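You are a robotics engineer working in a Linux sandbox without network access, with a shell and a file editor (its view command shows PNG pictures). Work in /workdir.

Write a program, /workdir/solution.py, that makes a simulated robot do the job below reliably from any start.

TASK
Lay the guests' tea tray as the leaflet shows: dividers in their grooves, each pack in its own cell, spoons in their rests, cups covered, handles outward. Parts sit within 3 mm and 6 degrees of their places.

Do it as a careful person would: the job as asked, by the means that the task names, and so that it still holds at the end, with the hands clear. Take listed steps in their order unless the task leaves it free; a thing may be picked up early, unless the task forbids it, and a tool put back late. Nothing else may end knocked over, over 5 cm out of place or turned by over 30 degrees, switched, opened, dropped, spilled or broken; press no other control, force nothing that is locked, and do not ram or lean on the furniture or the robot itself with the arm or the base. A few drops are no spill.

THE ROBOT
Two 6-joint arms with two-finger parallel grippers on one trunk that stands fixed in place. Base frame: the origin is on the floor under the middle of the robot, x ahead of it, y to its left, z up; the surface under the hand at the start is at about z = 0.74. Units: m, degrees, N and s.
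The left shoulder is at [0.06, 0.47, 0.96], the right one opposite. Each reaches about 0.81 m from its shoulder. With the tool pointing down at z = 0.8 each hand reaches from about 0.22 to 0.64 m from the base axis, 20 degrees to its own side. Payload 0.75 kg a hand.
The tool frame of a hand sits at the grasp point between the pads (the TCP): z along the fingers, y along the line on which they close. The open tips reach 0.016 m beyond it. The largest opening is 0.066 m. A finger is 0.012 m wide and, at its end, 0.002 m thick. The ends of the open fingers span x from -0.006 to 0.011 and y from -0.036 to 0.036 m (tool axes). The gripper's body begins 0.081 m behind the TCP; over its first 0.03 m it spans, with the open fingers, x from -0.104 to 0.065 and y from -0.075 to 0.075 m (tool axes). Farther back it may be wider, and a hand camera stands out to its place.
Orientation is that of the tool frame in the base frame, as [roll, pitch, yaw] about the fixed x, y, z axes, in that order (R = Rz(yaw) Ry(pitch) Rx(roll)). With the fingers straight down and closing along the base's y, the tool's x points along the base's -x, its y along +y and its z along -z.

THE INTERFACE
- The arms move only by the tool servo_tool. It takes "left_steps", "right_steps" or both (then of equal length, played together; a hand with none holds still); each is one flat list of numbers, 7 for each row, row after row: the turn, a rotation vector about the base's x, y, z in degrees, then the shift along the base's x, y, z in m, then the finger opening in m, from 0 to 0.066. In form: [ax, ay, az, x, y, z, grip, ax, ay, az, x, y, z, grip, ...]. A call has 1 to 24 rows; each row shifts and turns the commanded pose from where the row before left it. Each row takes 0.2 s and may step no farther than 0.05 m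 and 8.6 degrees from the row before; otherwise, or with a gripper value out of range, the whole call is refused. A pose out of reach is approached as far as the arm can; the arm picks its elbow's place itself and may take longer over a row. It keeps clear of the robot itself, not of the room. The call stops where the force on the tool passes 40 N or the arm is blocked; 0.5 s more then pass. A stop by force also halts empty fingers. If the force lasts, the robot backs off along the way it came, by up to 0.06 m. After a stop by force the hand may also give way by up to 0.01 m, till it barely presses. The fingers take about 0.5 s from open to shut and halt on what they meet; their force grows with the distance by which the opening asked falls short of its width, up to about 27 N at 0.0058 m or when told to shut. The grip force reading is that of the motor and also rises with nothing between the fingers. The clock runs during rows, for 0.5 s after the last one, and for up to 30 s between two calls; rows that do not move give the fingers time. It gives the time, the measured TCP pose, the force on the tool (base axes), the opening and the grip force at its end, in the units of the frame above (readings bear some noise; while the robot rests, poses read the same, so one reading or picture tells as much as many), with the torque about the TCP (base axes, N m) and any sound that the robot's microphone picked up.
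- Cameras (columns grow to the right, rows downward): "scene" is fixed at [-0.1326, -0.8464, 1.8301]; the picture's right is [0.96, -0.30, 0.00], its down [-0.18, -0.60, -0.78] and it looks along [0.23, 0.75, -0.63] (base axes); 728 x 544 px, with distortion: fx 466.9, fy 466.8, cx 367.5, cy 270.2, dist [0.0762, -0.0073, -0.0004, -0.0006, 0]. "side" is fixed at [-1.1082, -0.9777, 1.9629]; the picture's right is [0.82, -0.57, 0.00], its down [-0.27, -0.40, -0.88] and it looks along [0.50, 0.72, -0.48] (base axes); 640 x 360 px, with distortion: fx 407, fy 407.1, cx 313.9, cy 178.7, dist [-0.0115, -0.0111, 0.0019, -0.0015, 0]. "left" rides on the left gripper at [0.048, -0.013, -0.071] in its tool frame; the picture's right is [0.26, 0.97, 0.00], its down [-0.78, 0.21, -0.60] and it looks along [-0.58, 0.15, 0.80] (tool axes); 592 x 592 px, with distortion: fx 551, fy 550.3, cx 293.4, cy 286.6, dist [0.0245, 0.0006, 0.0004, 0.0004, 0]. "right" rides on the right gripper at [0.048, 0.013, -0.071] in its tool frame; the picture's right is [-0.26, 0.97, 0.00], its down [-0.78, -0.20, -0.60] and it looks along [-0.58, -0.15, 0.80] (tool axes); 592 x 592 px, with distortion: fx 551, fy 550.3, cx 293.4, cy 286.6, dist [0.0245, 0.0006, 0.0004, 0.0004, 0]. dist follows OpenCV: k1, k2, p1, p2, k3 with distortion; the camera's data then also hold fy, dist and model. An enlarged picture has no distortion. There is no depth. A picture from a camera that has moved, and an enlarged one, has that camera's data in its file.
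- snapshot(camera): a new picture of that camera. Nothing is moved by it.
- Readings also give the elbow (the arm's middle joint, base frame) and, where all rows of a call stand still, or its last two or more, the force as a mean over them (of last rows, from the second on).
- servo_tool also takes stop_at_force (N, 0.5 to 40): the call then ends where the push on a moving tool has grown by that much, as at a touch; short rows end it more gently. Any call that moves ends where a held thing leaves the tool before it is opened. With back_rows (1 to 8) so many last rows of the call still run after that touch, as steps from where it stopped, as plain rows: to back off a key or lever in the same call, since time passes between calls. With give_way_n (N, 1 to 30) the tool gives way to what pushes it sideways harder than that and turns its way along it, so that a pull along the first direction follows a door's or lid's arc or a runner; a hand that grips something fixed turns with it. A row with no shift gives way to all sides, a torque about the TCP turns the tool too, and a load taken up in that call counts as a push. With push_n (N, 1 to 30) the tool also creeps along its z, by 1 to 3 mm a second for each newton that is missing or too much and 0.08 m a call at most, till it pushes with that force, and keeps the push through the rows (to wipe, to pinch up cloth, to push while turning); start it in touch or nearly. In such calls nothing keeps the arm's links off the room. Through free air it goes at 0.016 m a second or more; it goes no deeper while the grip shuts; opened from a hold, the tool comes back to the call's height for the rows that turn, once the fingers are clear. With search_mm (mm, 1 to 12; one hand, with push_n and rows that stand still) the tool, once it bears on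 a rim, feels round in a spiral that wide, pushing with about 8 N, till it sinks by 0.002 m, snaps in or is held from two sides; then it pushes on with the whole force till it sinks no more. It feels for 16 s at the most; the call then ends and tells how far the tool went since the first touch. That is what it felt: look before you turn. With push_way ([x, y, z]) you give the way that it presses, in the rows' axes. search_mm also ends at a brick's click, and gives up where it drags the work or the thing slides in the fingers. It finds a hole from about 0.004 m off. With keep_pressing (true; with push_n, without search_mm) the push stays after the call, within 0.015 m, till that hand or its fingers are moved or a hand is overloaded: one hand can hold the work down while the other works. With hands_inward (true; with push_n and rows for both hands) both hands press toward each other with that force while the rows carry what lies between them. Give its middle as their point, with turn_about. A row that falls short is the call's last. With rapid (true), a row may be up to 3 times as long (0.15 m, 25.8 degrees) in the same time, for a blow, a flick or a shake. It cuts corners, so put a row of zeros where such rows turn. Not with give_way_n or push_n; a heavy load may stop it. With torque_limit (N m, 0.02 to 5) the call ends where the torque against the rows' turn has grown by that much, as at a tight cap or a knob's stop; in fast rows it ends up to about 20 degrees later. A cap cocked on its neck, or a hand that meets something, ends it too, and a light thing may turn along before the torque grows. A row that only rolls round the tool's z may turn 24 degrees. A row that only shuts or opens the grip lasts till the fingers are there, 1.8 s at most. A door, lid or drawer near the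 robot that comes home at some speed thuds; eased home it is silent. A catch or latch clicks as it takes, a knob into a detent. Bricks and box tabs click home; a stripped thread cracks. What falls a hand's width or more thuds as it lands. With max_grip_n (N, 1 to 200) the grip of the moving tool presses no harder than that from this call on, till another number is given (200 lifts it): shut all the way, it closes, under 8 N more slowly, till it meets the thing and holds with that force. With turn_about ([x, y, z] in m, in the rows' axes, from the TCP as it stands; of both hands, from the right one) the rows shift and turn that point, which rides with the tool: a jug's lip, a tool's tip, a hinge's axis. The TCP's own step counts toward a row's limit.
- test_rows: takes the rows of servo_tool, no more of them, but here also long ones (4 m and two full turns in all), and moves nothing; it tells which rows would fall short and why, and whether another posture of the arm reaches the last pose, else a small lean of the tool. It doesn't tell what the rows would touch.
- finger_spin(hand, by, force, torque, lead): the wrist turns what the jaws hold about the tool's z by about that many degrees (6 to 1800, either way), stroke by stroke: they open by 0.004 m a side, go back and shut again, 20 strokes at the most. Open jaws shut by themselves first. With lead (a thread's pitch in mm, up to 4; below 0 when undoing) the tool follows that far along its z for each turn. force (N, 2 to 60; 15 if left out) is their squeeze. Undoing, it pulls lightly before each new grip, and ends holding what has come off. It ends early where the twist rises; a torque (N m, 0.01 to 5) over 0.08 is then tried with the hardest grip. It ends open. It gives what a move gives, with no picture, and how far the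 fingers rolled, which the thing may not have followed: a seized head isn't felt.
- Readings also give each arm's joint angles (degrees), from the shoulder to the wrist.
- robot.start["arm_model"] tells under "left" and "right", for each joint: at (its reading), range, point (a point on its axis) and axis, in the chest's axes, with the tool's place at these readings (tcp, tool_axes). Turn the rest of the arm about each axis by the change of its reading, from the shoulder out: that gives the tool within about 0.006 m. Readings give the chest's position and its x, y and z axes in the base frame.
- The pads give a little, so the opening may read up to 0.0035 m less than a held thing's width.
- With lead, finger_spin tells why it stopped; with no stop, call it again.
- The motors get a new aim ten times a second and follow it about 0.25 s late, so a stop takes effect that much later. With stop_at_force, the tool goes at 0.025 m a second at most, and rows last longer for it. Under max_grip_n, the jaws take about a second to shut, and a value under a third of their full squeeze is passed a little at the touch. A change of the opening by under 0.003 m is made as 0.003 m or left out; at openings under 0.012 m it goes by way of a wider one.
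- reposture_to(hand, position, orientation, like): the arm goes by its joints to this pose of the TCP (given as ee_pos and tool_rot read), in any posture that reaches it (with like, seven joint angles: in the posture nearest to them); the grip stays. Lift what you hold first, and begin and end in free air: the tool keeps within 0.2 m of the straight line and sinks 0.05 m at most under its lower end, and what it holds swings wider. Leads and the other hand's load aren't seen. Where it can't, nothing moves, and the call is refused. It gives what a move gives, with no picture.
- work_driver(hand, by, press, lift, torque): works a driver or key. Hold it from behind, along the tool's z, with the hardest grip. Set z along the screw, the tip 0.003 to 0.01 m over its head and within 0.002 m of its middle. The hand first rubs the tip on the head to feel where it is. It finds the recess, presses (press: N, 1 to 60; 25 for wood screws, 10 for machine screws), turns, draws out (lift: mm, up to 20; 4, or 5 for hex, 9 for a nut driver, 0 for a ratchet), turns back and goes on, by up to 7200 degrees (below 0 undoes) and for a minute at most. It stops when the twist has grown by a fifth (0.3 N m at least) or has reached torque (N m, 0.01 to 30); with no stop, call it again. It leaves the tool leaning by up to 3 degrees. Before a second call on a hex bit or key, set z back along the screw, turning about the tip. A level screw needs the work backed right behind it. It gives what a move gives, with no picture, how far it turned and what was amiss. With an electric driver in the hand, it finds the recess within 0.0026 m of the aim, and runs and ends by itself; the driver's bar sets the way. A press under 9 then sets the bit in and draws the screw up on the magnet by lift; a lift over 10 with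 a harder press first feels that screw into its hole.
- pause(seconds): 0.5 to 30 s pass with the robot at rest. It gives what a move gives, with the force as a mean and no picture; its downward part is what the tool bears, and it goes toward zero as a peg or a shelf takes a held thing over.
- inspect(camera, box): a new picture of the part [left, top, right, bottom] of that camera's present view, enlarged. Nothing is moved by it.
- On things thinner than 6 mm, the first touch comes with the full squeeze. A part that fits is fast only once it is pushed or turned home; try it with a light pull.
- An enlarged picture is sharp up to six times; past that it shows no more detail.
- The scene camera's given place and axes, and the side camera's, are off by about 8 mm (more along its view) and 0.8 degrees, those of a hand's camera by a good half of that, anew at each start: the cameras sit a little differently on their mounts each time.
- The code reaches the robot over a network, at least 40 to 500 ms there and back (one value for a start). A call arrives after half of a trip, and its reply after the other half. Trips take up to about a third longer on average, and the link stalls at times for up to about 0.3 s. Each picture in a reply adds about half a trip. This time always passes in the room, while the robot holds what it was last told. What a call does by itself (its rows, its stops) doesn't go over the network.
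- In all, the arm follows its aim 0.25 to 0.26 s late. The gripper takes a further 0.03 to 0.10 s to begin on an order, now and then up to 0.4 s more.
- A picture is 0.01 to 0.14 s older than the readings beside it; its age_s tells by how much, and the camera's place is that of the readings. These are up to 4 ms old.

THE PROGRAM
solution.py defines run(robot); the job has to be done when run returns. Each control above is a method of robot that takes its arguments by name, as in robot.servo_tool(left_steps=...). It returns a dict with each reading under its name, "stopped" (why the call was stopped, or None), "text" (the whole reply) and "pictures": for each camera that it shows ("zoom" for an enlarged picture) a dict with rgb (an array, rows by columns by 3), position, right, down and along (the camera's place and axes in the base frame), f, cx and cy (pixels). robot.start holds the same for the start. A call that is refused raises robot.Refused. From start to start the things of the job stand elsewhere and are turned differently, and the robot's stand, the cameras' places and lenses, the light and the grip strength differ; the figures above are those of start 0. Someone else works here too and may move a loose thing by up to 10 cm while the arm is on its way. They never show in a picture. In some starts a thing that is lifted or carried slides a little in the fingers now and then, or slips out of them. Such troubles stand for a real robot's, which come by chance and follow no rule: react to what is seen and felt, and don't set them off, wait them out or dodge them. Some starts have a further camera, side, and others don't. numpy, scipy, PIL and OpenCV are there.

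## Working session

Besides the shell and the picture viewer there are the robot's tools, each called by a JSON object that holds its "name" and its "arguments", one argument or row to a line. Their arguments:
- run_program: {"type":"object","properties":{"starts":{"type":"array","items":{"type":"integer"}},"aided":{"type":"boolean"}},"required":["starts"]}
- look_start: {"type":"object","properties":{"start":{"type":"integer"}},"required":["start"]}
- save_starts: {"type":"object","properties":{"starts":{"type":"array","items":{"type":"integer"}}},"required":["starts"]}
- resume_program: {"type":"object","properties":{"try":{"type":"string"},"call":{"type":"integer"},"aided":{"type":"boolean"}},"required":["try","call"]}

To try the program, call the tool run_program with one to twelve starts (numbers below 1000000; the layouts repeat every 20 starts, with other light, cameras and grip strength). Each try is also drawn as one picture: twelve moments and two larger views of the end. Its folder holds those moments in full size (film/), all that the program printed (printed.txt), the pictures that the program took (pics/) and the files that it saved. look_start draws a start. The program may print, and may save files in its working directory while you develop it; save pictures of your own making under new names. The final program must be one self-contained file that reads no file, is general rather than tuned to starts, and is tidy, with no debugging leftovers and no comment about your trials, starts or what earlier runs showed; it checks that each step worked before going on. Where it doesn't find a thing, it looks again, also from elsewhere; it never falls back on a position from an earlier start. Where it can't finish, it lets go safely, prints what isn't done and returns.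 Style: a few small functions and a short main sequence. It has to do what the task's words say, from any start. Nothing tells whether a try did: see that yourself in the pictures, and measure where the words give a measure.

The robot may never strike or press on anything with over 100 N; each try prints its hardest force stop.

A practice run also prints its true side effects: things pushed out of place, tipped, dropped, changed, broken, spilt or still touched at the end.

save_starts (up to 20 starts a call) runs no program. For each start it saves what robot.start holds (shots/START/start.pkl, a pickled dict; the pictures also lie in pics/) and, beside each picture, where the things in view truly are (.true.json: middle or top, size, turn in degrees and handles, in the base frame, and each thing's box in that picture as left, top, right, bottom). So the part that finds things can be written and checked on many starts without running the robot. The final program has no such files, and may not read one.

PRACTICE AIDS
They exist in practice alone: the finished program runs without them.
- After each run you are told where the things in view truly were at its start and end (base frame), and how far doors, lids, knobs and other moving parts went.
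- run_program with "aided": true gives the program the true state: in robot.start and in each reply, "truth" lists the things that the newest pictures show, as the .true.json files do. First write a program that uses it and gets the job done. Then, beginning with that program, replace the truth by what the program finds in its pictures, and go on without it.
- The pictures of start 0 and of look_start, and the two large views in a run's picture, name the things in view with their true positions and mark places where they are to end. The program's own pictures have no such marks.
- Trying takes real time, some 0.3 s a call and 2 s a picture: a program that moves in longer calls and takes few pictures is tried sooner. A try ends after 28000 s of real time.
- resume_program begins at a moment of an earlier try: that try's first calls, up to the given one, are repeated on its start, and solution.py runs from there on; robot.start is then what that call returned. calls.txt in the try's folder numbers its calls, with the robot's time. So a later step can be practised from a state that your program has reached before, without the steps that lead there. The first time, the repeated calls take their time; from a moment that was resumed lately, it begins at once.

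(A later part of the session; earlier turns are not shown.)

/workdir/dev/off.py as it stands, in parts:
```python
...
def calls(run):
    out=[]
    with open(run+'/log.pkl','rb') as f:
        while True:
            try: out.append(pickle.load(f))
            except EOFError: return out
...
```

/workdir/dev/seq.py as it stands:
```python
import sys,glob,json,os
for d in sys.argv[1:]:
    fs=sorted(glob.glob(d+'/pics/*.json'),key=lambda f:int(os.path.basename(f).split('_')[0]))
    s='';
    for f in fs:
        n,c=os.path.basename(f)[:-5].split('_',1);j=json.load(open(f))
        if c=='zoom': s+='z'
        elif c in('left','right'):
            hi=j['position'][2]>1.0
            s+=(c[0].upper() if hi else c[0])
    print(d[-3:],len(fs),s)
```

View /workdir/tmp/m.png

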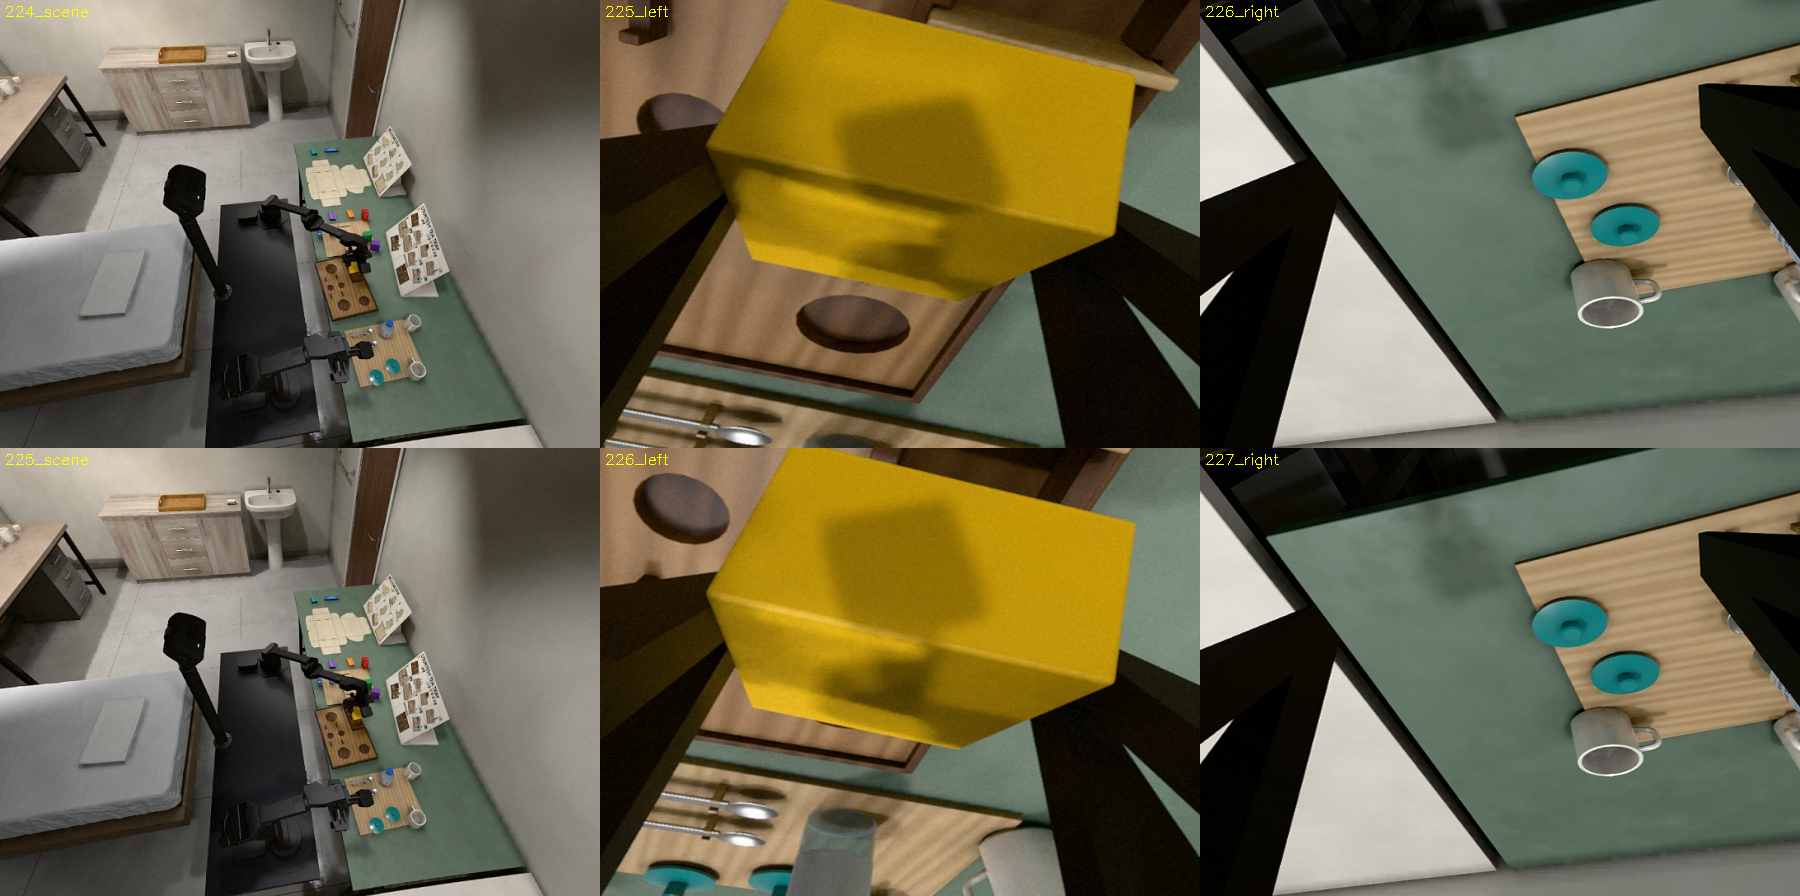

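```bash
cd /workdir; python3 - <<'E'
import glob,os
def show(s,i,j):
    L=[l.split() for l in open('runs/038_start%s/calls.txt'%s)]
    P=[k for k,l in enumerate(L) if l[3] in('snapshot','inspect')]
    a,b=P[i-2],P[j-2]
    print(s,'#%d-%d:'%(i,j),' '.join('%s:%s(%.1f)'%(L[k][0],L[k][3][:4],float(L[k][1])-float(L[k-1][1])) for k in range(a,b+1)));print()
show(143,145,146);show(143,154,155);show(146,107,108);show(146,178,179);show(149,126,127);show(149,138,139);show(149,178,181);show(157,147,148)
E
python3 dev/seq.py runs/037_start*
```

```text
143 #145-146: 674:snap(0.2) 675:serv(1.1) 676:serv(5.0) 677:repo(0.8) 678:serv(3.3) 679:snap(0.1)

143 #154-155: 697:snap(0.1) 698:serv(1.5) 699:serv(0.9) 700:serv(1.0) 701:serv(3.3) 702:serv(1.7) 703:serv(1.7) 704:serv(1.1) 705:repo(0.8) 706:serv(1.9) 707:repo(0.9) 708:snap(0.1)

146 #107-108: 465:snap(0.1) 466:serv(1.4) 467:serv(1.1) 468:serv(2.3) 469:serv(1.0) 470:serv(1.5) 471:serv(1.1) 472:repo(0.7) 473:serv(3.3) 474:repo(0.8) 475:snap(0.1)

146 #178-179: 749:snap(0.1) 750:serv(1.0) 751:serv(2.4) 752:snap(0.1)

149 #126-127: 573:snap(0.3) 574:serv(1.8) 575:serv(5.3) 576:repo(1.0) 577:serv(3.6) 578:snap(0.3)

149 #138-139: 600:snap(0.3) 601:serv(1.8) 602:serv(1.1) 603:serv(1.0) 604:serv(1.0) 605:serv(1.0) 606:serv(1.1) 607:serv(1.2) 608:serv(4.1) 609:serv(1.2) 610:serv(1.8) 611:serv(1.3) 612:repo(1.0) 613:serv(2.2) 614:repo(1.1) 615:snap(0.3)

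149 #178-181: 762:snap(0.3) 763:serv(1.8) 764:serv(1.0) 765:serv(1.7) 766:serv(5.8) 767:serv(5.6) 768:serv(3.0) 769:snap(0.3) 770:serv(1.6) 771:serv(1.5) 772:serv(1.4) 773:serv(1.2) 774:serv(1.8) 775:snap(0.3) 776:serv(3.3) 777:snap(0.3)

157 #147-148: 638:snap(0.2) 639:serv(1.3) 640:serv(2.8) 641:snap(0.3)

120 186 LRLLLLLLLLLRRRRRRRRRlllzzllllzzllllzzlLLLLlllzzzzllllzzllllzzllllzzlLLLLrrrzzrLLLLlllzzllllzzlLLLLrrrzzzzrlllzzzzzzzzlrrrzzzzrLLLLrrrzzrlllzzlrrrzzrLLLLLLrrrzzzzrlllzzzzzzlrrrzzzzrLLLL
121 201 LRLLLLLLLLLRRRRRRRRRrLLLLlllzzllllzzllllzzlLLLLlLLLLLLllllrrrzzrlllllllzzllllzzllllzzlLLLLrrrzzrLLLLlllzzllllllllzzlLLLLrrrzzzzrrrrzzzzzzrLLLLrrrzzrrrrzzrLLLLLLLLrrRRRRRRRrrrzzzzzzzzrrrrzzzzzzzzrLLLL
122 202 LRLLLLLLLLLRRRRRRRRRlLLLLlllzzllllzzllllzzlLLLLlllzzllllzzllllzzllllzzlLLLLrrrzzrLLLLlllzzllllzzlLLLLrrrzzzzzzrlllzzzzzzlrrrzzzzzzzzrLLLLrRRRRRRRrrrzzrlllzzlrrrzzrLLLLLLLrrrzzzzrlllzzzzzzlrrrzzzzrLLLL
124 182 LRLLLLLLLLLRRRRRRRRRlLLLLlllzzllllzzllllzzlLLLLlllzzllllzzllllllllzzllllzzlLLLLrrrzzrLLLLlllzzllllzzlLLLLrrrzzzzzzzzrrrrzzzzzzzzrLLLLrrrzzrlllzzlrrrzzrLLLLLLLrrrzzzzzzrrrrzzzzrLLLL
125 218 LRLLLLLLLLLRRRRRRRRRlLLLLllLLLLLLlllzzllllzzllLLLLLLlllzzlLLLLlllzzllllzzllllzzllllzzlLLLLrrrrlllzzlLLLLlllzzllllllllzzlLLLLrrrzzzzzzrrrrzzzzrLLLLrrrzzrrrrrrrrzzrLLLLLLLllllzzlLLLLLLlLrrrzzzzzzrrrRRRRRRrrrzzzzzzrLLLL
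128 198 LRLLLLLLLLLRRRRRRRRRlRRRRlllzzllllzzllllzzlRRRRlllzzllllzzllllzzllllzzlRRRRrrrzzrRRRRlllzzllllzzlRRRRrrrzzzzzzrrrrzzzzrRRRRrrrzzrlllzzlrrrzzrRRRRRRRRrrrzzzzzzzzzzrLLLLLLLlllzzzzzzzzlrrrzzzzzzrRRRR
132 184 LRLLLLLLLLLRRRRRRRRRlLLLLlllzzllllzzllllzzlLLLLlllzzzzllllzzllllllllzzllllzzzzlLLLLrrrzzrLLLLlllzzllllzzlLLLLrrrzzzzzzrrrrzzzzrLLLLrrrzzrlllzzlrrrrrrrzzrLLLLLlLrrrzzzzzzrrrrzzzzrLLLL
134 168 LRLLLLLLLLLRRRRRRRRRlLLLLlllzzllllzzllllzzlLLLLlllzzllllzzllllzzllllzzlLLLLrrrzzrLLLLlllzzllllzzlLLLLrrrzzzzzzzzrrrrzzzzrLLLLrrrzzrrrrzzrLLLLLLLrrrzzzzrrrrzzzzzzrLLLL
136 191 LRLLLLLLLLLRRRRRRRRRlLLLLlllzzllllzzllllzzlLLLLlllzzllllzzllllzzllllzzlLLLLrrrzzzzrLLLLlllzzllllllllzzlLLLLrrrzzzzzzrrrrzzzzzzrLLLLrrrzzrlllzzlrRRRRRrRrrrzzrLLLLLlLLrrrzzzzrrrrzzzzzzzzrLLLL
138 183 LRLLLLLLLLLRRRRRRRRRlRRRRlllzzllllzzllllzzlRRRRlllzzllllzzllllllllzzllllzzzzlRRRRrrrzzrRRRRlllzzllllllllzzlRRRRrrrzzzzzzrrrrzzzzzzrRRRRrrrzzrlllzzlrrrzzrRRRRRRRRrrrzzzzrrrrzzzzrRRRR
```

```bash
cd /workdir
cat > solution.py <<'E'
def run(robot):
    print(robot.start["stopped"])
    print([line for line in robot.start["text"].splitlines() if "width" in line or "sound" in line or "heard" in line])
E
```

```text
(no output)
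```

{"name": "resume_program", "arguments": {
  "try": "038_start143",
  "call": 702
}}

```text
start 143: the program ran to its end; ended at 1107 s after 0 calls; force stops 0; side effects: none; picture: runs/041_start143/film.png
truly, at the start (base frame, m): tea tray middle [0.488, 0.031, 0.765], turned 178.0 degrees; divider middle [0.458, 0.488, 0.772], turned -92.0 degrees; divider middle [0.455, 0.413, 0.772], turned -92.0 degrees; divider middle [0.452, 0.338, 0.772], turned -92.0 degrees; green tea pack middle [0.559, 0.378, 0.781], turned -92.0 degrees; breakfast tea pack middle [0.563, 0.506, 0.781], turned -92.0 degrees; coffee pack middle [0.572, 0.311, 0.781], turned 42.0 degrees; sugar pack middle [0.6, 0.44, 0.781], turned 36.0 degrees; tea cup middle [0.596, -0.164, 0.781], turned 28.0 degrees; cup cover middle [0.455, -0.305, 0.762], turned -90.0 degrees; milk portion middle [0.433, 0.262, 0.756], turned 173.0 degrees; coffee spoon middle [0.366, -0.145, 0.761], turned -90.0 degrees; tea cup middle [0.566, -0.302, 0.781], turned 49.0 degrees; cup cover middle [0.364, -0.286, 0.762], turned -24.0 degrees; milk portion middle [0.316, 0.36, 0.762], turned -59.0 degrees; coffee spoon middle [0.366, -0.2, 0.761], turned -90.0 degrees
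truly, at the end (base frame, m): tea tray middle [0.427, 0.094, 0.765], turned 178.0 degrees; divider middle [0.538, 0.015, 0.784], turned -2.0 degrees; divider middle [0.5, 0.017, 0.784], turned 178.0 degrees; green tea pack middle [0.558, 0.014, 0.793], turned 178.0 degrees; breakfast tea pack middle [0.52, 0.015, 0.793], turned -1.0 degrees; coffee pack middle [0.481, 0.017, 0.793], turned -2.0 degrees; sugar pack middle [0.443, 0.018, 0.793], turned -2.0 degrees; tea cup middle [0.481, -0.197, 0.781], turned -78.0 degrees; cup cover middle [0.456, -0.307, 0.762], turned -90.0 degrees; milk portion middle [0.428, 0.173, 0.764], turned 62.0 degrees; coffee spoon middle [0.478, 0.138, 0.773], turned 179.0 degrees; tea cup middle [0.548, 0.129, 0.783], turned -4.0 degrees; cup cover middle [0.365, -0.287, 0.762], turned -23.0 degrees; milk portion middle [0.427, 0.112, 0.764], turned -31.0 degrees; coffee spoon middle [0.379, 0.142, 0.773], turned 178.0 degrees; sealed water bottle middle [0.314, 0.031, 0.821], turned -63.0 degrees
None
['left_width: 0.0661', 'right_width: 0.0657']
```

{"name": "resume_program", "arguments": {
  "try": "038_start146",
  "call": 469
}}

```text
start 146: the program ran to its end; ended at 689 s after 0 calls; force stops 0; side effects: none; picture: runs/042_start146/film.png
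truly, at the start (base frame, m): tea tray middle [0.378, 0.139, 0.765], turned -90.0 degrees; divider middle [0.423, 0.532, 0.772], turned -93.0 degrees; divider middle [0.418, 0.458, 0.772], turned -93.0 degrees; divider middle [0.414, 0.383, 0.772], turned -93.0 degrees; green tea pack middle [0.551, 0.417, 0.781], turned -9.0 degrees; breakfast tea pack middle [0.529, 0.547, 0.781], turned -93.0 degrees; coffee pack middle [0.574, 0.34, 0.779], turned 108.0 degrees; sugar pack middle [0.525, 0.483, 0.781], turned -93.0 degrees; tea cup middle [0.565, -0.121, 0.781], turned -99.0 degrees; cup cover middle [0.43, -0.287, 0.762], turned 82.0 degrees; milk portion middle [0.31, 0.561, 0.762], turned 111.0 degrees; coffee spoon middle [0.345, -0.098, 0.761], turned -97.0 degrees; tea cup middle [0.527, -0.261, 0.781], turned 4.0 degrees; cup cover middle [0.317, -0.305, 0.762], turned 40.0 degrees; milk portion middle [0.295, 0.407, 0.762], turned -5.0 degrees; coffee spoon middle [0.339, -0.153, 0.761], turned -97.0 degrees
truly, at the end (base frame, m): tea tray middle [0.378, 0.139, 0.765], turned -90.0 degrees; divider middle [0.454, 0.176, 0.784], turned -90.0 degrees; green tea pack middle [0.454, 0.271, 0.793], turned -92.0 degrees; breakfast tea pack middle [0.456, 0.232, 0.793], turned 89.0 degrees; coffee pack middle [0.455, 0.194, 0.793], turned 89.0 degrees; sugar pack middle [0.455, 0.156, 0.793], turned -91.0 degrees; tea cup middle [0.565, -0.12, 0.781], turned -100.0 degrees; cup cover middle [0.429, -0.286, 0.762], turned 81.0 degrees; milk portion middle [0.36, 0.139, 0.764], turned 5.0 degrees; coffee spoon middle [0.333, 0.19, 0.773], turned -90.0 degrees; tea cup middle [0.527, -0.26, 0.781], turned 3.0 degrees; cup cover middle [0.316, -0.304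, 0.762], turned 40.0 degrees; milk portion middle [0.301, 0.138, 0.764], turned -111.0 degrees; coffee spoon middle [0.333, -0.148, 0.764], turned -101.0 degrees; sealed water bottle middle [0.445, 0.029, 0.821], turned -69.0 degrees; parts board middle [0.409, -0.195, 0.753], turned -97.0 degrees
None
['left_width: 0.0657', 'right_width: 0.0199']
```

{"name": "resume_program", "arguments": {
  "try": "038_start149",
  "call": 609
}}

```text
start 149: the program ran to its end; ended at 1049 s after 0 calls; force stops 0; side effects: none; picture: runs/043_start149/film.png
truly, at the start (base frame, m): tea tray middle [0.521, 0.043, 0.765], turned 176.0 degrees; divider middle [0.509, 0.43, 0.772], turned -90.0 degrees; divider middle [0.509, 0.355, 0.772], turned -90.0 degrees; divider middle [0.509, 0.28, 0.772], turned -90.0 degrees; green tea pack middle [0.638, 0.324, 0.781], turned 75.0 degrees; breakfast tea pack middle [0.632, 0.464, 0.781], turned -55.0 degrees; coffee pack middle [0.642, 0.236, 0.781], turned 115.0 degrees; sugar pack middle [0.614, 0.387, 0.781], turned -90.0 degrees; tea cup middle [0.625, -0.223, 0.781], turned -85.0 degrees; cup cover middle [0.556, -0.411, 0.762], turned -50.0 degrees; milk portion middle [0.408, 0.469, 0.762], turned -15.0 degrees; coffee spoon middle [0.439, -0.22, 0.761], turned -85.0 degrees; tea cup middle [0.67, -0.327, 0.781], turned 33.0 degrees; cup cover middle [0.38, -0.356, 0.762], turned 1.0 degrees; milk portion middle [0.401, 0.353, 0.762], turned 134.0 degrees; coffee spoon middle [0.444, -0.275, 0.761], turned -85.0 degrees
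truly, at the end (base frame, m): tea tray middle [0.448, 0.092, 0.765], turned 177.0 degrees; divider middle [0.557, 0.01, 0.784], turned 177.0 degrees; divider middle [0.52, 0.012, 0.784], turned 177.0 degrees; divider middle [0.482, 0.014, 0.784], turned -3.0 degrees; green tea pack middle [0.576, 0.009, 0.793], turned -2.0 degrees; breakfast tea pack middle [0.539, 0.01, 0.793], turned -3.0 degrees; coffee pack middle [0.501, 0.012, 0.793], turned 177.0 degrees; sugar pack middle [0.462, 0.015, 0.793], turned -2.0 degrees; tea cup middle [0.625, -0.224, 0.781], turned -85.0 degrees; cup cover middle [0.557, -0.411, 0.762], turned -50.0 degrees; milk portion middle [0.451, 0.168, 0.764], turned 13.0 degrees; coffee spoon middle [0.5, 0.134, 0.773], turned 177.0 degrees; tea cup middle [0.671, -0.328, 0.781], turned 33.0 degrees; cup cover middle [0.38, -0.357, 0.762], turned 1.0 degrees; milk portion middle [0.449, 0.108, 0.764], turned 146.0 degrees; coffee spoon middle [0.389, -0.088, 0.742], turned -150.0 degrees
None
['left_width: 0.066', 'right_width: 0.02']
```

```bash
cd /workdir; cp tmp/final_037.py solution.py; md5sum solution.py runs/038_start159/solution.py
```

```text
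00aec1475c9be349e2a160bed4d6f268  solution.py
00aec1475c9be349e2a160bed4d6f268  runs/038_start159/solution.py
```

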